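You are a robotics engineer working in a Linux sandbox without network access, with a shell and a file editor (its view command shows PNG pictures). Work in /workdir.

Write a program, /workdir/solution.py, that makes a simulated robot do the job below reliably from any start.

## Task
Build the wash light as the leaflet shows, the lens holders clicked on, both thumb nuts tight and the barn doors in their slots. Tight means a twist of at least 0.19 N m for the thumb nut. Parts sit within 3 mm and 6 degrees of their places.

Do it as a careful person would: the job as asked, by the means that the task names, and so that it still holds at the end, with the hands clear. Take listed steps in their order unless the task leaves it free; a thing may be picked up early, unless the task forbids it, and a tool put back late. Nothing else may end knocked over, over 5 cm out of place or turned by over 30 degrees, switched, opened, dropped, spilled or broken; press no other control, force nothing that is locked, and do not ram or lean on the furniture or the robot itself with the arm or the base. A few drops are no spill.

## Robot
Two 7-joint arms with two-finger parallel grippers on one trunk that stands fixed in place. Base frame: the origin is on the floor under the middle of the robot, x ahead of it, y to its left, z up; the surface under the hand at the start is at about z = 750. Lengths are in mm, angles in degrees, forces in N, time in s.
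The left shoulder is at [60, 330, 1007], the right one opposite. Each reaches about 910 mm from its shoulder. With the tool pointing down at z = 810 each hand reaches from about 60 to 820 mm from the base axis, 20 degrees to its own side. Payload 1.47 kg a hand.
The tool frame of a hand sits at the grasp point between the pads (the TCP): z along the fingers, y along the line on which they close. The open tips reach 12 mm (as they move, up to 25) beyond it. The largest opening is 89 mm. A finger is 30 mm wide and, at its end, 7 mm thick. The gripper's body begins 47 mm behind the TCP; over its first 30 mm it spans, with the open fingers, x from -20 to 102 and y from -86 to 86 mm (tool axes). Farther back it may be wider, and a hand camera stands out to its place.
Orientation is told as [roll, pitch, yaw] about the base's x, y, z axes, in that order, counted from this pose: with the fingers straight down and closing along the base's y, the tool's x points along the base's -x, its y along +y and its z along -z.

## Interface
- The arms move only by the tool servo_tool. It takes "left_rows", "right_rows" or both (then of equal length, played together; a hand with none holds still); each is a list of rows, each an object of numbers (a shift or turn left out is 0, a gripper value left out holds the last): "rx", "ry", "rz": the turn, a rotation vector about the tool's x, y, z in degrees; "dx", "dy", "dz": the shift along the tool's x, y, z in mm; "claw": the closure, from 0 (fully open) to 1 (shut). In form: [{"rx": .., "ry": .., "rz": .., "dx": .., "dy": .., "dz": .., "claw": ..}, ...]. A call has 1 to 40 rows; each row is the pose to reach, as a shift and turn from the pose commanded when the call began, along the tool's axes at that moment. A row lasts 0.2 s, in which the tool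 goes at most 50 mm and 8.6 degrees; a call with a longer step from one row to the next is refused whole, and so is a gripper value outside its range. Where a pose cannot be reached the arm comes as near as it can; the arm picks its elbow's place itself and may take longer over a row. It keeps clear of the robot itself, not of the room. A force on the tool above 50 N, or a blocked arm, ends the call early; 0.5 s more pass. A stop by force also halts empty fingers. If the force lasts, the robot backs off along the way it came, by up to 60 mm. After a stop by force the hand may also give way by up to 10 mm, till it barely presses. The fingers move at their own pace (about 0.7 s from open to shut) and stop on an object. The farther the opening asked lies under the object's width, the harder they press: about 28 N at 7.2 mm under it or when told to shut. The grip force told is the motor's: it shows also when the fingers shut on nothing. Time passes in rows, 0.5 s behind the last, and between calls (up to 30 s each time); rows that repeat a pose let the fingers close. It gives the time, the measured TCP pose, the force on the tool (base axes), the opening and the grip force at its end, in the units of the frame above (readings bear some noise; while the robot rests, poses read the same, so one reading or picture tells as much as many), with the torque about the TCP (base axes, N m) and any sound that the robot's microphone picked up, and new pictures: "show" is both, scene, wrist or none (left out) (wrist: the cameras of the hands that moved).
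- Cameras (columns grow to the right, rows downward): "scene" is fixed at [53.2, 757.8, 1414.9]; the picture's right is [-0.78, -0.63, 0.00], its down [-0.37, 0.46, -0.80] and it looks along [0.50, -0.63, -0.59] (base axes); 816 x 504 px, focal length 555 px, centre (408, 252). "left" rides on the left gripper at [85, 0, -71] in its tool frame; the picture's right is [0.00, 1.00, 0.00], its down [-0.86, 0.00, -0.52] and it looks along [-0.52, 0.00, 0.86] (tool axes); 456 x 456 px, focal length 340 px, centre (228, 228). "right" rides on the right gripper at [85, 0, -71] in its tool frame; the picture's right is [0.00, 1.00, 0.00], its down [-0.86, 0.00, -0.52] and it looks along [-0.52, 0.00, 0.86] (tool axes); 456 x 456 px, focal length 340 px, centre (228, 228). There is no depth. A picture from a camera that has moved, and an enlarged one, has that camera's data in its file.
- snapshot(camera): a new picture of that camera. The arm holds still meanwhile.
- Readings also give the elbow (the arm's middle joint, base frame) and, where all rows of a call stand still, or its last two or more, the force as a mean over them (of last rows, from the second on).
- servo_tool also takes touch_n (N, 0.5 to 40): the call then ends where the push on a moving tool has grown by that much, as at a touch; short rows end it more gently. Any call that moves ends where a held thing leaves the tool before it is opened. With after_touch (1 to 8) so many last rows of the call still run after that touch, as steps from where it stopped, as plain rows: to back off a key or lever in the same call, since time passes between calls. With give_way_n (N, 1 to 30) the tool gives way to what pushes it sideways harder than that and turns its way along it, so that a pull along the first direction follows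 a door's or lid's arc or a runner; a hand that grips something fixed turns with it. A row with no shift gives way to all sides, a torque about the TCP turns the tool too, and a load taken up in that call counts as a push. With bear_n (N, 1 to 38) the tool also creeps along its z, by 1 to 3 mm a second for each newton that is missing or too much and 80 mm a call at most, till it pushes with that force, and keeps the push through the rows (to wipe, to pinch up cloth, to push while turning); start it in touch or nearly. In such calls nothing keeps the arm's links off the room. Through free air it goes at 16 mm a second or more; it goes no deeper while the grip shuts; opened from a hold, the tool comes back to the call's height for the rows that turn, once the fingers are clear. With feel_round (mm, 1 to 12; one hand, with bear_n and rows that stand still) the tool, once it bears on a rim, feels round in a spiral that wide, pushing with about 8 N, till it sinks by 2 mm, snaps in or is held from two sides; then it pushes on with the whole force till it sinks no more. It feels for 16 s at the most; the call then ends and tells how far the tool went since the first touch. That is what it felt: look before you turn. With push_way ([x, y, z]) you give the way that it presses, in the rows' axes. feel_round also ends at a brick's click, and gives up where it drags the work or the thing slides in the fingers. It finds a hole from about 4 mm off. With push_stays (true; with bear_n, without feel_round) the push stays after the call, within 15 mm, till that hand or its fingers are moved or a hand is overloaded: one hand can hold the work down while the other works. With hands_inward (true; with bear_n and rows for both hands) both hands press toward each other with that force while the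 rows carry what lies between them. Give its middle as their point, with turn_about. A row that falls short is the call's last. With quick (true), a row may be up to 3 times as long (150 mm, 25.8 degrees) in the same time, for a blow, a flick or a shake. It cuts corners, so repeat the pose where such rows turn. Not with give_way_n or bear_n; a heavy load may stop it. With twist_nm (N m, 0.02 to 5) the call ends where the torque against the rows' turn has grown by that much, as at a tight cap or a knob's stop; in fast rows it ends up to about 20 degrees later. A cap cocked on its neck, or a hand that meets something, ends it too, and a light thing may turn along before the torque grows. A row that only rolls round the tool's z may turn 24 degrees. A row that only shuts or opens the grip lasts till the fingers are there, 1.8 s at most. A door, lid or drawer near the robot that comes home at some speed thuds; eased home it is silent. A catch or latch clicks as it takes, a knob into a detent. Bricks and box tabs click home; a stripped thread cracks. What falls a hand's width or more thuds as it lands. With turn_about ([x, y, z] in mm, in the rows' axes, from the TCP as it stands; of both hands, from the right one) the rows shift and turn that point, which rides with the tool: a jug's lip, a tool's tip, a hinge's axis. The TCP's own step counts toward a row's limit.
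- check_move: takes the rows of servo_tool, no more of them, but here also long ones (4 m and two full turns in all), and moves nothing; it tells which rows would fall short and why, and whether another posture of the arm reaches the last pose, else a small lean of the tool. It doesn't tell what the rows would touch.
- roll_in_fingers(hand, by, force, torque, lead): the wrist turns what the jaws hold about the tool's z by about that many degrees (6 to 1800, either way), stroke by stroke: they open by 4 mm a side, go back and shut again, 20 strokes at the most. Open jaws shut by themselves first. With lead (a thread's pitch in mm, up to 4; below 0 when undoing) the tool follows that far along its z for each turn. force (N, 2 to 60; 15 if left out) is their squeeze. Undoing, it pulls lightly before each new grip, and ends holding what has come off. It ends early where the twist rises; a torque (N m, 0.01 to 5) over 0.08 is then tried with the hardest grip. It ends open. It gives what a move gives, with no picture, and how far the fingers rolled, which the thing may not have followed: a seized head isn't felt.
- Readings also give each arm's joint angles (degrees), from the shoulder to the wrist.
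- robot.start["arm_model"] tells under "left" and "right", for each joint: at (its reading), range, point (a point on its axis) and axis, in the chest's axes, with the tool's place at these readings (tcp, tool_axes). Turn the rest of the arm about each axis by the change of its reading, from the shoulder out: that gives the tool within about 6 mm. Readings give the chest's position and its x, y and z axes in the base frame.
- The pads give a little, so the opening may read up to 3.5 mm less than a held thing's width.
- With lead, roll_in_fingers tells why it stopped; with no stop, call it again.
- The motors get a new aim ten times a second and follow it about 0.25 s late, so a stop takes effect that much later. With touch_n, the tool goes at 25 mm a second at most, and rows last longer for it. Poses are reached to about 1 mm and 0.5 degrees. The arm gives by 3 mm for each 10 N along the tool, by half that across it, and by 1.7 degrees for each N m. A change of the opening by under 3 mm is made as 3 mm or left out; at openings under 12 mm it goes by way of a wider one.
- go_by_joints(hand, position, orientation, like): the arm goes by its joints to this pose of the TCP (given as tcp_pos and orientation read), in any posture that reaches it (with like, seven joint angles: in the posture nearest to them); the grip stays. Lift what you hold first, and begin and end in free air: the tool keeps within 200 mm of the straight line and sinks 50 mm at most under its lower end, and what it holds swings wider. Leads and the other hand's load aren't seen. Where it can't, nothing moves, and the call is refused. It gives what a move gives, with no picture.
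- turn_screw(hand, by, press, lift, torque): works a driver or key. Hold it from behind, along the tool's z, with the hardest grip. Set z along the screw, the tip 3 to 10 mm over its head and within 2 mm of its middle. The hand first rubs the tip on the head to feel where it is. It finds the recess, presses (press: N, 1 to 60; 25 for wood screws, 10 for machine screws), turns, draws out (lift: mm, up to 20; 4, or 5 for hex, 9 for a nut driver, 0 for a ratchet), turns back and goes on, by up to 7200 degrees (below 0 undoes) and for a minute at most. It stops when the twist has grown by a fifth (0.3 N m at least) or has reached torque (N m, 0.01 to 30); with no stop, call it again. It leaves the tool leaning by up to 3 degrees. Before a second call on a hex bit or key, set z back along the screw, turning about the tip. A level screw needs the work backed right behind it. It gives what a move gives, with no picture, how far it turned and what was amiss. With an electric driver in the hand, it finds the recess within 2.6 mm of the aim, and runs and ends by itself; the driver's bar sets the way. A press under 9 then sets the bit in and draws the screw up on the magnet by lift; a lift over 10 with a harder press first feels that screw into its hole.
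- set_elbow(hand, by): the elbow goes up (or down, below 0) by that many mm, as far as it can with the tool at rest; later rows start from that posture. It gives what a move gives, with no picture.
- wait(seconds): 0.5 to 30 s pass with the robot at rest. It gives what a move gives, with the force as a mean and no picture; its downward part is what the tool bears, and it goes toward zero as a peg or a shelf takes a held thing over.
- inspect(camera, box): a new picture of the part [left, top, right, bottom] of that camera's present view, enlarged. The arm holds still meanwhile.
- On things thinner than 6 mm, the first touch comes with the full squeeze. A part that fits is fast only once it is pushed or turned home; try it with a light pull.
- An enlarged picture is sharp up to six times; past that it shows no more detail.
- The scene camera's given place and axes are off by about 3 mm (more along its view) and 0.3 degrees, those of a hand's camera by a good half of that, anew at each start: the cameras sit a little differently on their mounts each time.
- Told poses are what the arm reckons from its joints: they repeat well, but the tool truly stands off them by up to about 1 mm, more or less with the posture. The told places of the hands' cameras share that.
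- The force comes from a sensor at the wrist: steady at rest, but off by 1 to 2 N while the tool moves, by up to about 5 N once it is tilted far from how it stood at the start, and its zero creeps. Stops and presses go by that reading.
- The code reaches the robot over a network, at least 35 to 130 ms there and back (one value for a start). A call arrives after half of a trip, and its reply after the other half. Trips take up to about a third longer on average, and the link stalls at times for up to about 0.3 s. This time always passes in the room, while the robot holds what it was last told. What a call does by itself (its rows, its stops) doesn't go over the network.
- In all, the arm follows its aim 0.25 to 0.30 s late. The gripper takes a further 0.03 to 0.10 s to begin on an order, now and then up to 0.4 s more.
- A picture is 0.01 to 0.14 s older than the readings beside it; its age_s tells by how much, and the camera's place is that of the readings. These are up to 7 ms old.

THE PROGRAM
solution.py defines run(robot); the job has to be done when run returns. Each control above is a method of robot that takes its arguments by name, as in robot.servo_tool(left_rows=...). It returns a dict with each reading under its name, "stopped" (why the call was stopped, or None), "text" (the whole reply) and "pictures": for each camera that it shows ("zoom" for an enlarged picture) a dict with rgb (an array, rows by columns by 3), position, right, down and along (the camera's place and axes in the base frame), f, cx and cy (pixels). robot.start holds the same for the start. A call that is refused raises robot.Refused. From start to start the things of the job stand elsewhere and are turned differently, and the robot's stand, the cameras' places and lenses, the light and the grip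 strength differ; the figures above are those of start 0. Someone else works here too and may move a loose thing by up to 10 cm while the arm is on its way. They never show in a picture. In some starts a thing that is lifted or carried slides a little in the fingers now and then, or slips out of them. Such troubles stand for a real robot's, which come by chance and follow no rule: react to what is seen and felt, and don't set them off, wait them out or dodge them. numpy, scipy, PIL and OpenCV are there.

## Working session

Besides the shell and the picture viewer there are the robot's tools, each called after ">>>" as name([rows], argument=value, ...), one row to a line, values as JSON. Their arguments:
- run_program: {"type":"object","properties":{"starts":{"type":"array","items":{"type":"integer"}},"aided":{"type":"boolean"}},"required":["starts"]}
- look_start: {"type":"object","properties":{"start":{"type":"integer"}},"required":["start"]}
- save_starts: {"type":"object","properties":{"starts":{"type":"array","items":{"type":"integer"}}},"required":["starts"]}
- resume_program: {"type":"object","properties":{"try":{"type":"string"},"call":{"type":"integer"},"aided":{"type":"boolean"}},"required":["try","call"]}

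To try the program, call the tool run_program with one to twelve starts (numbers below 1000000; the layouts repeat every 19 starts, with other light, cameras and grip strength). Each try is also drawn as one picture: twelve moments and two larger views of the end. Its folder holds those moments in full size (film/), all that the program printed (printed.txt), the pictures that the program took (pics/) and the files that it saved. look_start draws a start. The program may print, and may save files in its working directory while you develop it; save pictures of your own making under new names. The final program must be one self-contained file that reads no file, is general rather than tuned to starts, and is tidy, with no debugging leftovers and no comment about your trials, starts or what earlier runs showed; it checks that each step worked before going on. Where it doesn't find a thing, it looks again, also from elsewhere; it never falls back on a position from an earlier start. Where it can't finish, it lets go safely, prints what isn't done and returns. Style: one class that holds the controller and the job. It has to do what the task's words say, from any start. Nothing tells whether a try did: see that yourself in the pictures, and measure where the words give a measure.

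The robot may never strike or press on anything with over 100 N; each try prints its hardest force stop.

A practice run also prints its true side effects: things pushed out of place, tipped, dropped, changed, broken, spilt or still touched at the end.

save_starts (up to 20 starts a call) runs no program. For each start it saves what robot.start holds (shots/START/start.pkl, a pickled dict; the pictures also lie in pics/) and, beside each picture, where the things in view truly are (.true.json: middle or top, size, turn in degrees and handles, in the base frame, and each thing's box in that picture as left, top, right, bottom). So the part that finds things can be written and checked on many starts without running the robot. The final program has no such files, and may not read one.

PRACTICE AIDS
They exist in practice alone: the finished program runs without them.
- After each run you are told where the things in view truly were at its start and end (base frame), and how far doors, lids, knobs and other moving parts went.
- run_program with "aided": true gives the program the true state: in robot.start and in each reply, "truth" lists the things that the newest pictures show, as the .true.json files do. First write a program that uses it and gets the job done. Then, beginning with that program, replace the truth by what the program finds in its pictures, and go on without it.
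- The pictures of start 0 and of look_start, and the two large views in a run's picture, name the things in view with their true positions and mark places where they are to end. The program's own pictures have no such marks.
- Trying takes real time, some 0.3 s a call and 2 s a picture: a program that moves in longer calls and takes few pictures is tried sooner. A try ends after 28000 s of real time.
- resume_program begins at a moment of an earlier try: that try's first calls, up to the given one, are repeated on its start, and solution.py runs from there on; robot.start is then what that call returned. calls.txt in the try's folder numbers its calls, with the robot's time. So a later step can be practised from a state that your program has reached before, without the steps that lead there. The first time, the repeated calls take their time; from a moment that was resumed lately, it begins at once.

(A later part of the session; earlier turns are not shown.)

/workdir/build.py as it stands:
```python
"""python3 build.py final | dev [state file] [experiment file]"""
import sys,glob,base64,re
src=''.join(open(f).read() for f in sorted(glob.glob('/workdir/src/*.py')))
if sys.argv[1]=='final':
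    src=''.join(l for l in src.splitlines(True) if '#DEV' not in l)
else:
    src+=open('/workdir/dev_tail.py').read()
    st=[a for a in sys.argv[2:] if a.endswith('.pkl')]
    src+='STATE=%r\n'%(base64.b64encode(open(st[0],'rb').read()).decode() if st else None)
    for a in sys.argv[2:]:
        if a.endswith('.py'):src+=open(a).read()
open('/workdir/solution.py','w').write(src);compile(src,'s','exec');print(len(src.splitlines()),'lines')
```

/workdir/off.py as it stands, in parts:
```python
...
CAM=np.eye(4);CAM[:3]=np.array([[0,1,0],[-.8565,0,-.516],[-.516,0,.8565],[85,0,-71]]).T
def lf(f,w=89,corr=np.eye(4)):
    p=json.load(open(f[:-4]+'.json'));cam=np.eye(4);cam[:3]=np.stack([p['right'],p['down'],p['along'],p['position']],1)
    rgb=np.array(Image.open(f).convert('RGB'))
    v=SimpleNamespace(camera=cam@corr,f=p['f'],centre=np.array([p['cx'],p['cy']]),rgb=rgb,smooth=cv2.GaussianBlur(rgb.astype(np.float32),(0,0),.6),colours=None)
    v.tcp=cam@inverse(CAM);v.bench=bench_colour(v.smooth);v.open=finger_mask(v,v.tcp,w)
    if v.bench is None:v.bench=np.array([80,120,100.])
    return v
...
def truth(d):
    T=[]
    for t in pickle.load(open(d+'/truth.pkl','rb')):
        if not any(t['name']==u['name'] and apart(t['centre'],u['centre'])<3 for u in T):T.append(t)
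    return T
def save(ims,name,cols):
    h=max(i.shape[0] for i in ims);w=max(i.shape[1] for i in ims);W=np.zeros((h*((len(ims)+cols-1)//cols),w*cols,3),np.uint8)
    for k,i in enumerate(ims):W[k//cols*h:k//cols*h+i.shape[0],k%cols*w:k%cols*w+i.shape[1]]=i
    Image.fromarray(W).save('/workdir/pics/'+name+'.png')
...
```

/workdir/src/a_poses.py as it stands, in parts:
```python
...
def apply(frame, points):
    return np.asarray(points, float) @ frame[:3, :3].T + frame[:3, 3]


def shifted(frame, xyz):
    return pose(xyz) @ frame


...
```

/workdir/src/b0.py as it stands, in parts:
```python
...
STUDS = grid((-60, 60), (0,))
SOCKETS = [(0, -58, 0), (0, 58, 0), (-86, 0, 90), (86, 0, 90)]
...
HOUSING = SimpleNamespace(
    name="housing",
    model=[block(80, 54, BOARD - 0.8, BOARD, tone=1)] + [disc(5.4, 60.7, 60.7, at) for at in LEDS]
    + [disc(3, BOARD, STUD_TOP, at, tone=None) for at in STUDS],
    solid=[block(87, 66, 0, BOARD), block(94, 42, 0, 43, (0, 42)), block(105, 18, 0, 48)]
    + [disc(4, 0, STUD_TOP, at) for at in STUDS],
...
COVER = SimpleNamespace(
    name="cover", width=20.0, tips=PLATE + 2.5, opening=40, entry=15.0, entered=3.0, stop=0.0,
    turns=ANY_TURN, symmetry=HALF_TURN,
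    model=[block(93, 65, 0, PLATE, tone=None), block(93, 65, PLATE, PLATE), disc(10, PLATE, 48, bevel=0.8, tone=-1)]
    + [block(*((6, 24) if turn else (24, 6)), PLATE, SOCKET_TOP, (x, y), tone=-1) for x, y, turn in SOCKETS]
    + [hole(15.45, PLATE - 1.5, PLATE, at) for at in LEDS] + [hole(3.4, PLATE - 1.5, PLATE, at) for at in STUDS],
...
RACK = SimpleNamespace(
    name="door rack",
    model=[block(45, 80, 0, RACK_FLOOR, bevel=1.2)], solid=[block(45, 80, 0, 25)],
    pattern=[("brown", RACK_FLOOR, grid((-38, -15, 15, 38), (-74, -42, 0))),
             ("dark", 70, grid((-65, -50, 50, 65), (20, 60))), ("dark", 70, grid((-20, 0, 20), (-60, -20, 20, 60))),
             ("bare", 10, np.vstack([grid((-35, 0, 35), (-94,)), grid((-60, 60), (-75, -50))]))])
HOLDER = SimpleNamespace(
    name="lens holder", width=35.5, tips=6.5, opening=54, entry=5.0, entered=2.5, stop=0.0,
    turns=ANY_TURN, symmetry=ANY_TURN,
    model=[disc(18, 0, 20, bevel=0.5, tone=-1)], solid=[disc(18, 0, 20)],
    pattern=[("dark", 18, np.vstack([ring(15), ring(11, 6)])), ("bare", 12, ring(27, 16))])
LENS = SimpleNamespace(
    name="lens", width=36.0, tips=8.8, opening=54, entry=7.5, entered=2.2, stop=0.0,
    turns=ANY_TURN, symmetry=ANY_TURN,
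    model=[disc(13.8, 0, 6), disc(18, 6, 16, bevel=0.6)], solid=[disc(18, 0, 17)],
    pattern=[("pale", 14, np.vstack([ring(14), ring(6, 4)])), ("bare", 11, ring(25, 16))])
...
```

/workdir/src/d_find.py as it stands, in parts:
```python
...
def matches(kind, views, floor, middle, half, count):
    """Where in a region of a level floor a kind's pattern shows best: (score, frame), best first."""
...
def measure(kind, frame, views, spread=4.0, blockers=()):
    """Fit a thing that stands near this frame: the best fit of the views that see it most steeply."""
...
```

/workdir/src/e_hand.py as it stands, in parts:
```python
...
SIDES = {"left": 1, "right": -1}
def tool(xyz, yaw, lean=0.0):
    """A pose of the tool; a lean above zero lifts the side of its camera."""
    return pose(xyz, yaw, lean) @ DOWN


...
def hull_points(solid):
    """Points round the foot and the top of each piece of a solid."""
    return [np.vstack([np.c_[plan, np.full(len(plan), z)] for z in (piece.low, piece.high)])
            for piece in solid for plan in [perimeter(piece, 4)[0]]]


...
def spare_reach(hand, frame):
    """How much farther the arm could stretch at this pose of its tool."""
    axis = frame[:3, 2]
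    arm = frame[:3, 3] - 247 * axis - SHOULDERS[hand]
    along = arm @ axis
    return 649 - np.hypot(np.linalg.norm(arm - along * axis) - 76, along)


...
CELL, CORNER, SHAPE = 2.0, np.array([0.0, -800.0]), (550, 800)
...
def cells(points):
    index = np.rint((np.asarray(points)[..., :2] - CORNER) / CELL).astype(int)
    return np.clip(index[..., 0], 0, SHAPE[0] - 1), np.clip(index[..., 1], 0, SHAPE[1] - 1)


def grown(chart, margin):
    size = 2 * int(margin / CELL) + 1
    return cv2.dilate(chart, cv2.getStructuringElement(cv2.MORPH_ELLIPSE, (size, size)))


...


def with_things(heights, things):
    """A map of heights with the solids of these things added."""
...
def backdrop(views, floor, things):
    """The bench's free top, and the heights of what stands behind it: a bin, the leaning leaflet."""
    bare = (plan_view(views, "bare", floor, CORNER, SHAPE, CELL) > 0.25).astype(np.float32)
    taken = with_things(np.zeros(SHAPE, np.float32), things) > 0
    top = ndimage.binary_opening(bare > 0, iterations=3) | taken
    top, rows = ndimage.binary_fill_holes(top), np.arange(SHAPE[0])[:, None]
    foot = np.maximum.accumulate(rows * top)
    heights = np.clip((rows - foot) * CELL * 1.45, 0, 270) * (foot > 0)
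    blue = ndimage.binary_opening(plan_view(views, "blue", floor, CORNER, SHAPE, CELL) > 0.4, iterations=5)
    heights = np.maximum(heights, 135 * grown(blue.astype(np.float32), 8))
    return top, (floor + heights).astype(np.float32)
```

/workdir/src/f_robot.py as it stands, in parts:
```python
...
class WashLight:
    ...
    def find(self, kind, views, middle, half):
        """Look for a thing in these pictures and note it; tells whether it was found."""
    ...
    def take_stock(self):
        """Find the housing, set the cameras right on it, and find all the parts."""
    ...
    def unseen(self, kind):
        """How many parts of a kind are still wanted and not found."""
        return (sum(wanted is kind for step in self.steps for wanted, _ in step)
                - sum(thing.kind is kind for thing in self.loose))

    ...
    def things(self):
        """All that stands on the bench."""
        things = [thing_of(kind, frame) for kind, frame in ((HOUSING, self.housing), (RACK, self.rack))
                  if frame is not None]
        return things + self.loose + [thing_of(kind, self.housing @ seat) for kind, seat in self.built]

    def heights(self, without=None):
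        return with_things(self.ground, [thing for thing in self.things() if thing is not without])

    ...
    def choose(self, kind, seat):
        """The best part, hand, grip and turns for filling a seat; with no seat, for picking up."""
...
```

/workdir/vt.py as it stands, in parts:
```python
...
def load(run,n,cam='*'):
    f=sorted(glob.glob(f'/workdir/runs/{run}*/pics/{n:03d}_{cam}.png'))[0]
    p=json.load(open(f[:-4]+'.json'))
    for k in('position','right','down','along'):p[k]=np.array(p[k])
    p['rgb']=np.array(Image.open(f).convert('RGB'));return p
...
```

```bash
        spread = (1.5, 0.5, 1.5, 1.5, 0.5, 1.5) if held.kind is COVER else (1.5, 0.5, 1.2, 0.3, 0.01, 0.01)
        found = fit(held.kind.model, [view], place, spread, reach=7.0, gap=1.0)
        print("  held", found.x.round(2), round(found.support, 2), found.count)  #DEV
        if found.support > 0.6:
            held.frame = inverse(view.tcp) @ found.frame

    def measure_placed(self, view, kind, seat):
        """How far a part stands off its seat (x, y, z), or None if it is not to be seen near it."""
        frame = self.housing @ seat
        screens = [(other.model, self.housing @ place) for other, place in self.built
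                   if other is not HOLDER and not np.allclose(place, seat)]
        spread = (0.8, 0.8, 2.5) + ((0.5, 1.5) if is_door(kind) else (0.3, 0.01))
        found = fit(kind.model, [view], lambda x, _: nudged(frame, x[:4]) @ pose(roll=x[4]), spread, screens, reach=9.0)
        print("  placed", found.x.round(2), round(found.support, 2), found.count, found.error.round(2))  #DEV
        return found.x[:3] if found.support > 0.5 and found.count > 15 else None

    # ------------------------------------------------------------ picking up and putting down

    def fetch(self, choice):
        hand, thing, kind = choice.hand, choice.thing, choice.thing.kind
        grip = pose(yaw=choice.turn) @ choice.grip
        self.travel(hand, shifted(thing.frame @ grip, (0, 0, self.LOOK)), kind.opening)
        self.measure_loose(self.look(hand), thing)
        goal = thing.frame @ grip
        if self.move(hand, [shifted(goal, (0, 0, 35)), goal], 5.0, touch_n=6):
            self.shunned.append((hand, goal))
            raise Setback("the fingers met something on their way down")
        self.measure_loose(self.look(hand), thing)
        if not self.at(hand, thing.frame @ grip, 4.0):
            raise Setback("the fingers are not round it")
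        self.set_fingers(hand, 0)
        self.log(hand, "grip")  #DEV
        self.forget(thing)
        if abs(self.opening(hand) - kind.width) > min(3.0, 0.6 * kind.width):
            self.set_fingers(hand, kind.opening)
            self.strayed = thing
            raise Setback("the fingers did not get it")
        frame = inverse(self.tcp(hand)) @ thing.frame
        frame[1, 3] = 0
        self.held = SimpleNamespace(hand=hand, kind=kind, frame=frame, width=self.opening(hand), base=thing.base,
                                    origin=inverse(self.rack) @ thing.frame if thing.base is RACK else thing.frame)
        self.rise(hand, 25, 6.0)

    def carrying(self, place, height):
        """The tool's pose with which the held part is at this height over a place."""
        return shifted(place @ inverse(self.held.frame), (0, 0, height))

    def height_over(self, hand, place):
        return (self.tcp(hand) @ self.held.frame)[2, 3] - place[2, 3]

    def lower(self, hand, place, entry, stop):
        """Lower the held part from above its entry till it touches or is this high over its place."""
        self.move(hand, [self.carrying(place, entry + 4)], 4.0)
        if apart(self.tcp(hand)[:3, 3], self.carrying(place, 0)[:3, 3]) > 0.6:
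            self.move(hand, [self.carrying(place, entry + 3)])
        self.move(hand, [self.carrying(place, stop)], 1.5, touch_n=4)
        self.log(hand, "down %.1f off %s" % (self.height_over(hand, place), (inverse(place) @ self.tcp(hand) @ self.held.frame)[:2, 3].round(1)))  #DEV

    def feel_in(self, hand, place):
        """Bring the held part into its hole or onto its stud; tells whether it went in."""
        kind = self.held.kind
        self.lower(hand, place, kind.entry, kind.stop - (0 if kind is SPACER else 2))
        for force, rows, options in ((5, 4, dict(give_way_n=1)), (8, 10, dict(feel_round=3)), (8, 10, dict(feel_round=6))):
            if self.height_over(hand, place) < kind.entered:
                break
            self.bear(hand, force, rows, **options)
        print("  end %.1f" % self.height_over(hand, place))  #DEV
        return self.height_over(hand, place) < kind.entered

    def put_down(self, anew=False):
        """Put the held part back where it came from, or at a new place on the bench."""
        held, hand = self.held, self.held.hand
        if held.base is RACK:
            self.travel(hand, self.carrying(self.rack @ held.origin, 70))
            self.measure_rack(self.look(hand))
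            place = self.rack @ held.origin
            self.move(hand, [self.carrying(place, 25)], 10.0, touch_n=6)
            if not self.feel_in(hand, place):
                raise Setback("the door does not go back into the rack")
        else:
            place = self.free_place(hand) if anew or held.base is HOUSING else held.origin
            self.travel(hand, self.carrying(place, 25))
            self.lower(hand, place, 10, -10)
            place = shifted(place, np.r_[(self.tcp(hand) @ held.frame - place)[:2, 3], 0])
        self.release(hand)
        self.loose.append(thing_of(held.kind, place, RACK if held.base is RACK else None))

    # ------------------------------------------------------------ building a part in

    def install(self, hand, seat):
        """Carry the held part to its seat and set it in."""
        kind = self.held.kind
        for _ in range(2):
            self.travel(hand, self.carrying(self.housing @ seat, kind.entry + 14))
            view = self.look(hand)
            self.measure_held(view)
            if kind is not COVER:
                self.measure_work(view)
            if self.click_on(hand, self.housing @ seat) if kind is HOLDER else self.feel_in(hand, self.housing @ seat):
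                return
            self.ease(hand)
            self.rise(hand, 20, 5.0)
        raise Setback("it does not go in")

    def click_on(self, hand, place):
        """Push the held lens holder onto its LED; tells whether it clicked or at least sits on it."""
        self.sounds = []
        self.lower(hand, place, HOLDER.entry, -1.5)
        for rows, options in ((7, dict(give_way_n=2)), (10, dict(feel_round=3))):
            if not self.clicked():
                self.bear(hand, 19, rows, **options)
        return self.clicked() or self.height_over(hand, place) < HOLDER.entered

    def clicked(self):
        return self.sounds[-1:] in (["snap"], ["click"])

    def press_home(self, hand, seat):
        """Press with the fingertips on a lens holder that sits on its LED and has not clicked."""
        yaw = heading(self.tcp(hand))
        for force in (24, 32):
            top = tool(apply(self.housing @ seat, (0, 0, 20 + tip_depth(22))), yaw)
            self.travel(hand, shifted(top, (0, 0, 18)), 22)
            self.move(hand, [shifted(top, (0, 0, -2))], 2.0, touch_n=4)
            self.bear(hand, force, 10, give_way_n=2)
            self.ease(hand)
            self.rise(hand, 45, 9.0)
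            if self.clicked():
                return

    def draw_near(self, hand):
        """With the cover's knob still in the fingers, slide the work into the arms' reach if it is not."""
        spots = np.c_[np.vstack([STUDS, np.array(SOCKETS)[:, :2]]), [COVER_FOOT + PLATE + 110] * 6]
        outline = np.vstack(hull_points(HOUSING.solid + COVER.solid))
        others = grown(with_things(self.ground, self.loose + [thing_of(RACK, self.rack)]), 8) > self.floor + 5

        def cost(way):
            frame = shifted(self.housing, way)
            lack = sum(max(0, 14 - max(spare_reach(name, tool(spot, 0)) for name in SIDES))
                       for spot in apply(frame, spots))
            blocked = any(others[cells(apply(shifted(self.housing, way * share), outline))].any() for share in (0.5, 1))
            return 5 * lack + np.linalg.norm(way) + 1000 * (blocked and way.any())

        way = min((np.r_[step, 0] for radius in (0, 14, 22, 30, 38) for step in ring(radius, 24)), key=cost)
        print("  draw", way.round(), cost(way), cost(way * 0))  #DEV
        if way.any():
            self.move(hand, [shifted(self.tcp(hand), way)], 2.5, touch_n=20)
            self.bear(hand, 1.5, 5, give_way_n=1)
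            self.shift(HOUSING, shifted(self.housing, np.r_[(self.tcp(hand) @ self.held.frame - self.housing)[:2, 3], 0]))

    def check(self, hand, kind, seat):
        """See that the part just let go is in its seat."""
        self.strayed = thing_of(kind, self.housing @ seat)
        if is_door(kind):
            yaw = min((heading(self.tcp(hand)) + turn for turn in (-60, 60)),
                      key=lambda yaw: abs(wrap(yaw - bearing(hand, self.tcp(hand)) - 180)))
            self.travel(hand, within_reach(hand, tool(apply(self.housing @ seat, (0, 0, 135)), yaw), 20), 89)
        view = self.look(hand)
        if kind is COVER:
            found = measure(COVER, self.housing @ seat, [view], 3.0)
            print("  cover", found.x.round(2), round(found.support, 2), found.count)  #DEV
            if found.support > 0.6:
                self.shift(HOUSING, found.frame @ inverse(seat))
        off = self.measure_placed(view, kind, seat)
        if kind is HOLDER and off is not None and not self.clicked():
            self.press_home(hand, seat)
        if kind is HOLDER and self.clicked():
            self.strayed = None
            return
        if off is None:
            raise Setback("it is not in its place")
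        self.strayed = None
        if kind is HOLDER or np.hypot(*off[:2]) > 2.5 or off[2] > (NUT.entry if kind is NUT else 3.0):
            self.loose.append(thing_of(kind, shifted(self.housing @ seat, off), HOUSING))
            raise Setback("it does not sit right")

    def tighten(self, seat):
        """Turn a thumb nut down till it is tight."""
        def grip(turn, tips):
            return self.housing @ seat @ tool((0, 0, tips + tip_depth(NUT.width)), turn)

        charts, points = self.charts(), underside(NUT.opening)
        points = points[points[:, 2] < 0]
        rated = {(hand, turn): self.rate(hand, grip(turn, 14), points, charts, 25) - 0.5 * (hand in self.parked)
                 + 1.2 * grip(turn, 0)[:2, 0] @ (self.housing - self.housing @ seat)[:2, 3] / 60
                 for hand in SIDES for turn in ANY_TURN}
        hand, turn = max(rated, key=rated.get)
        if rated[hand, turn] < -100:
            raise Setback("no hand reaches it upright")
        self.travel(hand, within_reach(hand, grip(turn, 45), 5), NUT.opening)
        view = self.look(hand)
        self.measure_work(view)
        off = self.measure_placed(view, NUT, seat)
        if off is not None and off[2] > THREAD + 2.5:
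            print("  nut is high")  #DEV
        self.move(hand, [grip(turn, 28), grip(turn, 14)], 3.0, touch_n=6)
        for _ in range(5):
            reply = self.call("roll_in_fingers", hand=hand, by=1080, lead=0.5, torque=self.TORQUE)
            self.log(hand, "roll", reply)  #DEV
            if reply["stopped"]:
                break
            self.move(hand, [grip(heading(self.tcp(hand)) - heading(self.housing), 14)], 3.0, touch_n=6)
        self.rise(hand, 32, 8.0)
        self.travel(hand, within_reach(hand, grip(turn, 45), 5), NUT.opening)
        view = self.look(hand)
        self.measure_work(view, 4.0)
        off = self.measure_placed(view, NUT, seat)
        if "twist" not in str(reply["stopped"]) or off is None or off[2] > 2.2:
            raise Setback("it is not tight")

    # ------------------------------------------------------------ the job

    def next_part(self):
        """Build in one part of the leaflet's present step: the one that is hardest to reach."""
        step = next(step for step in self.steps if step)
        for kind, _ in step:
            if self.unseen(kind):
                self.search(kind, self.housing[:3, 3])
        choices = [self.choose(kind, self.housing @ seat) for kind, seat in step]
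        index = min(range(len(step)), key=lambda i: choices[i].score if choices[i] else -100)
        (kind, seat), choice = step[index], choices[index]
        if choice is None:
            return self.hand_on(kind)
        print(len(self.built), kind.name, choice.hand, choice.thing.frame[:2, 3].round(), choice.lean, choice.turn, choice.put)  #DEV
        hand, turned = choice.hand, seat @ pose(yaw=choice.put - choice.turn)
        if kind is COVER:
            self.travel(hand, shifted(self.housing @ seat @ pose(yaw=choice.put) @ choice.grip, (0, 0, 30)))
            self.measure_work(self.look(hand))
        self.fetch(choice)
        self.install(hand, turned)
        if kind is COVER:
            self.draw_near(hand)
        self.release(hand)
        self.check(hand, kind, seat)
        self.built.append(step.pop(index))
        self.slack += [seat] if kind is NUT else []

    def hand_on(self, kind):
        """Move a part that no hand can both take and set in to a better place on the bench."""
        choice = None if is_door(kind) else self.choose(kind, None)
        if choice is None:
            raise Setback(f"no hand can bring the {kind.name} to its place")
        self.fetch(choice)
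        self.put_down(anew=True)
        raise Setback("it had to be handed on")

    def advance(self):
        """Do the next thing that is due."""
        if self.top is None:
            self.take_stock()
        elif self.strayed and (self.strayed.kind is HOUSING or self.strayed.kind is RACK or self.unseen(self.strayed.kind)):
            if self.held and self.held.kind is COVER:
                self.put_down()
            self.search(self.strayed.kind, self.strayed.frame[:3, 3])
        elif self.held:
            self.put_down()
        elif self.slack:
            self.tighten(self.slack[0])
            self.slack.pop(0)
        else:
            self.next_part()
        self.strayed = None

    def build(self):
        setbacks, progress = 0, None
        while (any(self.steps) or self.slack) and setbacks < self.PATIENCE:
            if progress != (len(self.built), len(self.slack)):
                setbacks, progress = 0, (len(self.built), len(self.slack))
                self.mark()  #DEV
            try:
                self.advance()
            except Setback as setback:
                print(f"Trying again: {setback}.")
                setbacks += 1
                self.back_off()
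        self.finish()

    def back_off(self):
        """After a setback, get the working hand out of the work."""
        for hand in SIDES:
            if hand not in self.parked and self.tcp(hand)[2, 3] < self.floor + 200:
                with contextlib.suppress(Setback):
                    self.ease(hand)
                    self.rise(hand, 45, 9.0)

    def finish(self):
        """Let go of what is held, draw both hands back and say what is left undone."""
        for _ in range(2):
            with contextlib.suppress(Setback):
                if self.held:
                    self.put_down()
            with contextlib.suppress(Setback):
                for hand in SIDES:
                    self.park(hand)
        undone = [f"{kind.name} not built in" for step in self.steps for kind, _ in step]
        undone += ["thumb nut not tight"] * len(self.slack)
        print("Not done: " + ", ".join(undone) if undone else "The wash light is built.")


def run(robot):
    WashLight(robot).build()
E
python3 - <<'E'
p='src/b0.py';s=open(p).read()
s=s.replace("opening=20, entry=11.0,","opening=20, entry=11.0, entered=4.0, stop=0.0,\n                          ")
s=s.replace("opening=40, entry=15.0, turns","opening=40, entry=15.0, entered=3.0, stop=0.0,\n    turns")
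s=s.replace("opening=54, entry=5.0, turns","opening=54, entry=5.0, entered=2.5, stop=0.0,\n    turns")
s=s.replace("opening=54, entry=6.0, turns","opening=54, entry=7.5, entered=2.2, stop=0.0,\n    turns")
s=s.replace("opening=36, entry=45.0, turns","opening=36, entry=45.0, entered=25.0, stop=12.0,\n    turns")
s=s.replace("opening=44, entry=13.0, turns","opening=44, entry=12.0, entered=6.5, stop=THREAD,\n    turns")
s=s.replace("SPACER_DROP, THREAD = 12.0, 4.5\n","").replace("COVER_FOOT = 55.0","COVER_FOOT, THREAD = 55.0, 3.5")
open(p,'w').write(s)
p='src/e_hand.py';s=open(p).read()
s=s.replace('''def thing_of(kind, frame):
    return SimpleNamespace(kind=kind, frame=frame)''','''def thing_of(kind, frame, base=None):
    """A thing that stands on the bench, or on the housing or the rack as its base."""
    return SimpleNamespace(kind=kind, frame=frame, base=base)''')
open(p,'w').write(s)
p='src/a_head.py';s=open(p).read()
s=s.replace("import itertools","import contextlib\nimport itertools")
open(p,'w').write(s)
s=open('dev_tail.py').read()
s=s.replace("loose=[(t.kind.name, t.frame) for t in self.loose]","loose=[(t.kind.name, t.frame, t.base and t.base.name) for t in self.loose], slack=self.slack")
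s=s.replace('open("state_%02d.pkl" % len(self.built), "wb")','open("state_%02d%s.pkl" % (len(self.built), "s" * len(self.slack)), "wb")')
s=s.replace('def mark(self):\n','def mark(self):\n    if self.top is None:\n        return\n')
s=s.replace('w.loose = [thing_of(KINDS[n], f) for n, f in s["loose"]]','w.loose = [thing_of(KINDS[n], f, KINDS.get(b)) for n, f, b in s["loose"]]\n    w.slack = s["slack"]')
s=s.replace('''    if r.get("stopped") and "touch_n" not in a or r.get("heard"):
        print("   [%d] %s stopped=%s heard=%s" % (self.n, control, r.get("stopped"), r.get("heard")))''','''    if (r.get("stopped") or r.get("heard")) and control != "roll_in_fingers" and "bear_n" not in a and ("touch_n" not in a or r.get("heard") or "force on the tool changed" not in r["stopped"]):
        print("   [%d] %s stopped=%s heard=%s" % (self.n, control, r.get("stopped"), r.get("heard")))''')
s=s.replace('''    r = dict(r)
''','''    r = dict(r)
    r.pop("truth", None)
''')
s=s.replace('extra[:400])','extra.replace("the commanded pose is now the measured one", "").replace("tool went since the first touch", "")[:200])')
open('dev_tail.py','w').write(s)
s=open('off.py').read()
s=s.replace("w.loose=[thing_of(K[n],f) for n,f in t['loose']]","w.loose=[thing_of(K[n],f,K.get(b[0]) if b else None) for n,f,*b in t['loose']]")
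s=s.replace("'/state_%02d.pkl'%k","'/state_%s.pkl'%(k if isinstance(k,str) else '%02d'%k)")
s=s.replace("s.start=s.log[0][3]","s.start=dict(s.log[0][3])")
old=s[s.index("    def view(s,n,w):"):s.index("    def world(s,k):")]
s=s.replace(old,'''    def view(s,n,w):
        l=s.at(n);r=s.reply(l);[w.readings.update(m[3]) for m in s.log if m[0]<=n];h=next(iter(r['pictures']))
        w.play=lambda *a,**k:r;v=w.look(h);del w.play;v.rgb=r['pictures'][h]['rgb'];return v
''')
s=s.replace("w=WashLight(s);t=","w=WashLight(SimpleNamespace(start=pickle.load(open('/workdir/shots/0/start.pkl','rb'))));w.log=lambda *a:0;t=")
open('off.py','w').write(s)
E
cat > t3.py <<'E'
exec(open('off.py').read())
import io,contextlib,sys
from multiprocessing import Pool
def one(d):
    V=[lf(f) for f in sorted(glob.glob(d+'/pics/*.png')) if 'scene' not in f];t0=time.time()
    w=WashLight(SimpleNamespace(start=pickle.load(open('shots/0/start.pkl','rb'))))
    it=iter(V);w.look_from=lambda *a:next(it);w.calibrate=lambda h:V
    for v in V:v.hand='left'
    w.mounts['left']=CAM
    with contextlib.redirect_stdout(io.StringIO()):w.take_stock()
    s=d[-2:]+' L%d n=%d '%(int(d[-2:])%19,len(w.loose))
    for step in w.steps:
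      s+=' |'
      while step:
        cs=[w.choose(k,w.housing@seat) for k,seat in step];i=min(range(len(step)),key=lambda i:cs[i].score if cs[i] else -100);c=cs[i];kind,seat=step.pop(i)
        if c is None:
            c=w.choose(kind,None);s+=' RELAY' if c else ' NONE'
        if c:
            s+=' %s%s'%(c.hand[0],c.lean or '');w.forget(c.thing)
        if kind is COVER:
            w.held=SimpleNamespace(frame=np.eye(4));w.bear=lambda *a,**k:0;T=[w.housing];w.tcp0=w.tcp;w.tcp=lambda h:T[0]
            def mv(h,g,*a,**k):T[0]=g[-1]
            w.move=mv;o=io.StringIO()
            with contextlib.redirect_stdout(o):w.draw_near('left')
            w.tcp=w.tcp0;w.held=None;s+=o.getvalue().strip()[4:30] if not o.getvalue().strip().endswith(' 0.0') else ''
        w.built.append((kind,seat))
    return s+' %.0fs'%(time.time()-t0)
with Pool(4) as p:
    for s in p.imap(one,sorted(glob.glob('runs/00[89]_*'),key=lambda d:d[-2:])):print(s)
E
python3 build.py dev; nproc; OMP_NUM_THREADS=1 python3 t3.py
```

```text
1439 lines
2
19 L0 n=17  | l l l l | l l r l | l l | l | r l | r r r r 18s
20 L1 n=16  | r r r l | l l r8 NONE | l r | l | l l-8 | r r r r 17s
21 L2 n=17  | l l l l | l l l r8 | l16 l24 | l | r8 r24 | r24 r16 r r 17s
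22 L3 n=17  | l l l l | l r r r-8 | l r | l | l r | r8 r8 r r 16s
23 L4 n=16  | l r r NONE | l l l l | l l | l | l l | r8 l r r 18s
24 L5 n=17  | r r r8 r32 | r r r r | r r | l24 [-30.   0.   0.] 30.0 162 | r r8 | r r r16 r 19s
25 L6 n=17  | l r l l | l r l l | l l | l8 [-27.  27.   0.] 38.0 164 | l r | l16 r8 r r 18s
26 L7 n=17  | l l l r | l l l l-8 | l l | l | l l | l16 l r r 14s
27 L8 n=17  | r r l r | r l l r | r l | l | r r | r r r r 19s
28 L9 n=17  | r r r l | l r r r | r r | l | l r | r r r r 15s
29 L10 n=17  | r l r r | l l r l | l l | l | r l | r r r r 19s
30 L11 n=17  | r l r l | r l8 r r-8 | l-8 l | l [-33.  19.   0.] 77.72950 | l r | r16 r r r 18s
31 L12 n=17  | l l l l | l r r r | l l16 | l | r r8 | r r l r 13s
32 L13 n=17  | r r r l | l r r r | l r | l | r l | r l r r 12s
33 L14 n=17  | l l l8 l16 | l r8 r8 l24 | l l | l | l l8 | l32 r24 r r 11s
```

```bash
cd /workdir; cat > t7.py <<'E'
exec(open('off.py').read())
import io,contextlib,sys
for d,kind in (('runs/009_start20',LENS),('runs/009_start23',HOLDER)):
    V=[lf(f) for f in sorted(glob.glob(d+'/pics/*.png')) if 'scene' not in f]
    w=WashLight(SimpleNamespace(start=pickle.load(open('shots/0/start.pkl','rb'))))
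    it=iter(V);w.look_from=lambda *a:next(it);w.calibrate=lambda h:V
    for v in V:v.hand='left'
    w.mounts['left']=CAM;w.take_stock()
    print([t['centre'] for t in truth(d) if t['name'].endswith(kind.name[-4:])])
    H=with_things(w.ground,[t for t in w.things() if t.kind is not kind])
    for sc,fr in matches(kind,V,750,*w.BENCH,10):
        f=measure(kind,fr,V);print(round(sc,2),fr[:2,3],round(f.support,2),f.count,H[cells(fr[:3,3])])
    save([v.rgb for v in V],'m'+d[-2:],5)
E
python3 t7.py
```

```text
stock [('n door', 442, -239), ('n door', 482, -241), ('n door', 522, -243), ('n door', 562, -245), ('cover', 564, 381), ('holder', 258, 301), ('holder', 250, 85), ('holder', 394, 312), ('holder', 566, 104), ('lens', 272, -203), ('lens', 357, -91), ('lens', 471, -88), ('spacer', 321, 194), ('spacer', 487, 224), ('mb nut', 245, -97), ('mb nut', 536, -119)]
[[244.0, -38.0, 758.0], [267.0, -203.0, 758.0], [466.0, -87.0, 758.0], [351.0, -91.0, 758.0]]
1.0 [ 270. -202.] 1.0 75 750.0
0.99 [246. -40.] 0.91 77 779.0
0.97 [352. -92.] 0.95 81 750.0
0.97 [468. -88.] 0.78 76 750.0
0.48 [644. 446.] 0.27 29 784.0
0.47 [730. 212.] 0.36 35 770.3
0.47 [ 658. -168.] 0.34 36 767.4
0.44 [646. 330.] 0.31 26 784.0
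0.41 [326. 194.] 0.53 39 780.0
0.4 [478. 436.] 0.37 36 784.0
stock [('n door', 496, -197), ('n door', 536, -195), ('n door', 576, -192), ('n door', 615, -189), ('cover', 601, 429), ('holder', 308, 295), ('holder', 293, 228), ('holder', 274, 48), ('lens', 357, -176), ('lens', 298, -270), ('lens', 419, -92), ('lens', 416, -26), ('spacer', 369, -73), ('spacer', 347, 426), ('mb nut', 310, -11), ('mb nut', 483, -40)]
[[276.0, 48.0, 760.0], [394.0, 512.0, 760.0], [296.0, 227.0, 760.0], [311.0, 294.0, 760.0]]
0.85 [308. 294.] 1.0 75 750.0
0.84 [276.  48.] 1.0 99 750.0
0.83 [290. 226.] 1.0 99 750.0
0.83 [392. 510.] 1.0 99 750.0
0.54 [ 906. -196.] 0.23 23 750.0
0.39 [ 590. -132.] 0.34 34 750.0
0.34 [ 626. -130.] 0.46 46 750.0
0.32 [ 598. -258.] 0.31 31 750.0
0.32 [ 638. -252.] 0.19 19 750.0
0.3 [450.  94.] 0.36 36 806.0
```

```bash
cd /workdir; cat >> t7.py <<'E'
w.loose=[t for t in w.loose if t.kind is not HOLDER and t.kind.name not in('lens','spacer','thumb nut')]
print(w.unseen(HOLDER),[t.kind.name for t in w.loose]);w.find(HOLDER,V,*w.BENCH);print([t.frame[:2,3] for t in w.loose if t.kind is HOLDER])
print(with_things(w.ground,w.things())[cells(np.array([392,510]))],w.ground[190:202,652:658])
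E
python3 t7.py | tail -18
```

```text
0.34 [ 626. -130.] 0.46 46 750.0
0.32 [ 598. -258.] 0.31 31 750.0
0.32 [ 638. -252.] 0.19 19 750.0
0.3 [450.  94.] 0.36 36 806.0
4 ['short barn door', 'short barn door', 'long barn door', 'long barn door', 'cover']
[array([309.28, 293.06]), array([273.55,  47.66]), array([292.96, 227.57]), array([391.57, 511.71])]
770.0 [[755.8 750.  750.  750.  750.  750. ]
 [758.7 750.  750.  750.  750.  750. ]
 [761.6 750.  750.  750.  750.  750. ]
 [764.5 750.  750.  750.  750.  750. ]
 [767.4 750.  750.  750.  750.  750. ]
 [770.3 750.  750.  750.  750.  750. ]
 [773.2 750.  750.  750.  750.  750. ]
 [776.1 750.  750.  750.  750.  750. ]
 [779.  750.  750.  750.  750.  750. ]
 [781.9 750.  750.  750.  750.  750. ]
 [784.8 750.  750.  750.  750.  750. ]
 [787.7 750.  750.  750.  750.  750. ]]
```

```bash
cd /workdir; python3 - <<'E'
p='src/e_hand.py';s=open(p).read()
old=s[s.index('    top = ndimage.binary_opening(bare > 0'):s.index('    foot = np.maximum')]
s=s.replace(old,'''    top = (ndimage.binary_opening(bare > 0, iterations=3) | taken).astype(np.float32)
    top, rows = ndimage.binary_fill_holes(grown(1 - grown(top, 36), 36) == 0), np.arange(SHAPE[0])[:, None]
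''')
open(p,'w').write(s)
p='src/g_job.py';s=open(p).read()
old=s[s.index('        spots = np.c_[np.vstack([STUDS'):s.index('        way = min((np.r_[step')]
s=s.replace(old,'''        spots = np.vstack([np.c_[STUDS, [160] * 2], np.c_[np.array(SOCKETS)[:, :2], [195] * 4]])
        outline = np.vstack(hull_points(HOUSING.solid + COVER.solid))
        others = grown(with_things(self.ground, self.loose + [thing_of(RACK, self.rack)]), 8) > self.floor + 5

        def lacks(frame):
            return [max(0, 14 - max(spare_reach(name, tool(spot, 0)) for name in SIDES)) for spot in apply(frame, spots)]

        def cost(way):
            blocked = any(others[cells(apply(shifted(self.housing, way * share), outline))].any() for share in (0.5, 1))
            return 5 * sum(lacks(shifted(self.housing, way))) + np.linalg.norm(way) + 1000 * (blocked and way.any())

        if not any(lacks(self.housing)[:2]) and all(self.choose(kind, self.housing @ seat) for kind, seat in self.steps[-1]):
            return
''')
open(p,'w').write(s)
s=open('t3.py').read()
s=s.replace("    s=d[-2:]+' L%d","    Image.fromarray(np.dstack([np.clip((w.heights()-750)*2,0,255),w.top*80,w.top*0]).astype(np.uint8)[::-1,::-1][::2,::2]).save('pics/g%s.png'%d[-2:])\n    s=d[-2:]+' L%d").replace("Pool(4)","Pool(2)")
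s+="save([np.array(Image.open(f)) for f in sorted(glob.glob('pics/g[0-9][0-9].png'))],'grounds',4)\n"
open('t3.py','w').write(s)
E
OMP_NUM_THREADS=1 python3 t3.py
```

```text
19 L0 n=17  | l l l l | l l r l | l l | l | r l | r r r r 9s
20 L1 n=17  | r r r l | l l r r8 | l r | l | l l-8 | r r r r 9s
21 L2 n=17  | l l l l | l l l r8 | l16 l24 | l | r8 r24 | r24 r16 r r 9s
22 L3 n=17  | l l l l | l r r r-8 | l r | l | l r | r8 r8 r r 9s
23 L4 n=17  | l l r r | l l l l | l l | l | l l | r8 l r r 9s
24 L5 n=17  | r r r8 r32 | r r r r | r r | l24 | r r8 | r16 r8 r16 r 8s
25 L6 n=17  | l r l l | l r l l | l l | l8 | l l | l16 r16 r r 9s
26 L7 n=17  | l l l r | l l l l-8 | l l | l | l l | l16 l r r 9s
27 L8 n=17  | r r l r | r l l r | r l | l | r r | r r r r 9s
28 L9 n=17  | r r r l | l r r r | r r | l | l r | r r r r 9s
29 L10 n=17  | r l r r | l l r l | l l | l | r l | r r r r 9s
30 L11 n=17  | r l r l | r l8 r r-8 | l-8 l | l [-33.  19.   0.] 71.90725 | l r | r16 r r r 9s
31 L12 n=17  | l l l l | l r r r | l l16 | l | r r8 | r r l r 9s
32 L13 n=17  | r r r l | l l r r | l r | l | r l | r l r r 9s
33 L14 n=17  | l l l8 l16 | l r8 r8 l24 | l l | l | l l8 | l32 r24 r r 8s
```

View /workdir/pics/grounds.png

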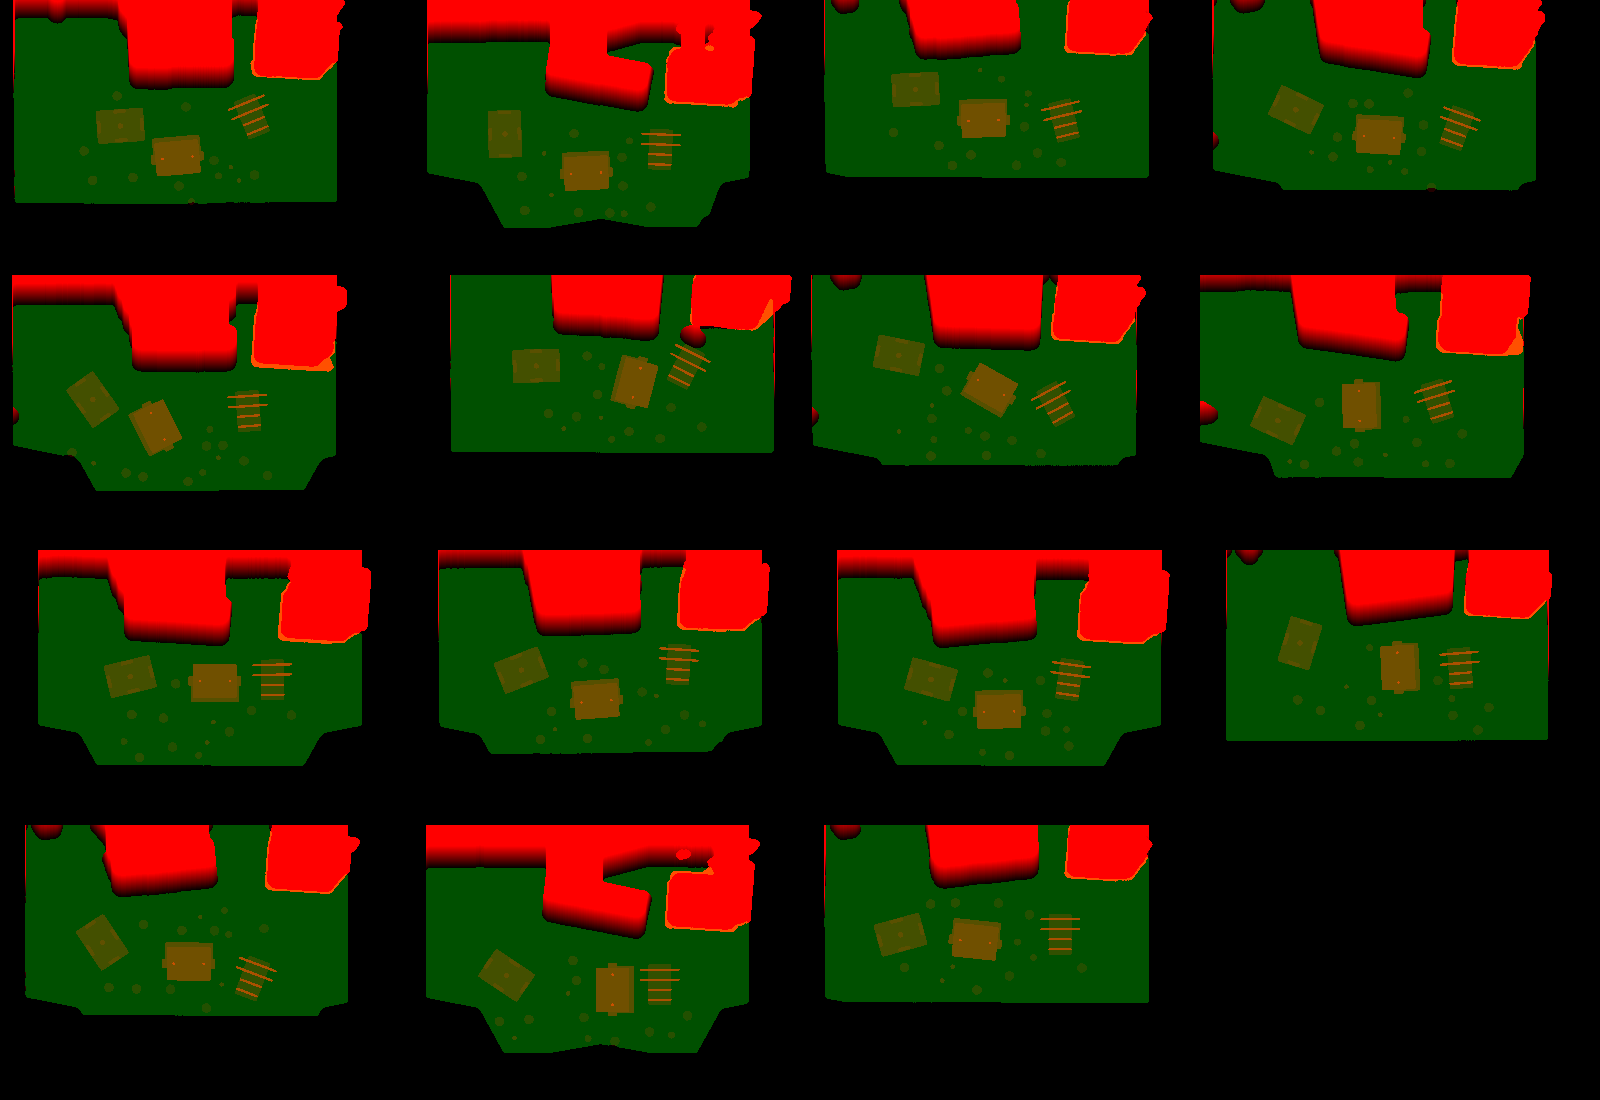

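```bash
cd /workdir; python3 build.py dev; python3 -m pyflakes solution.py 2>&1 | head
```

```text
1441 lines
python3.13: No module named pyflakes
```

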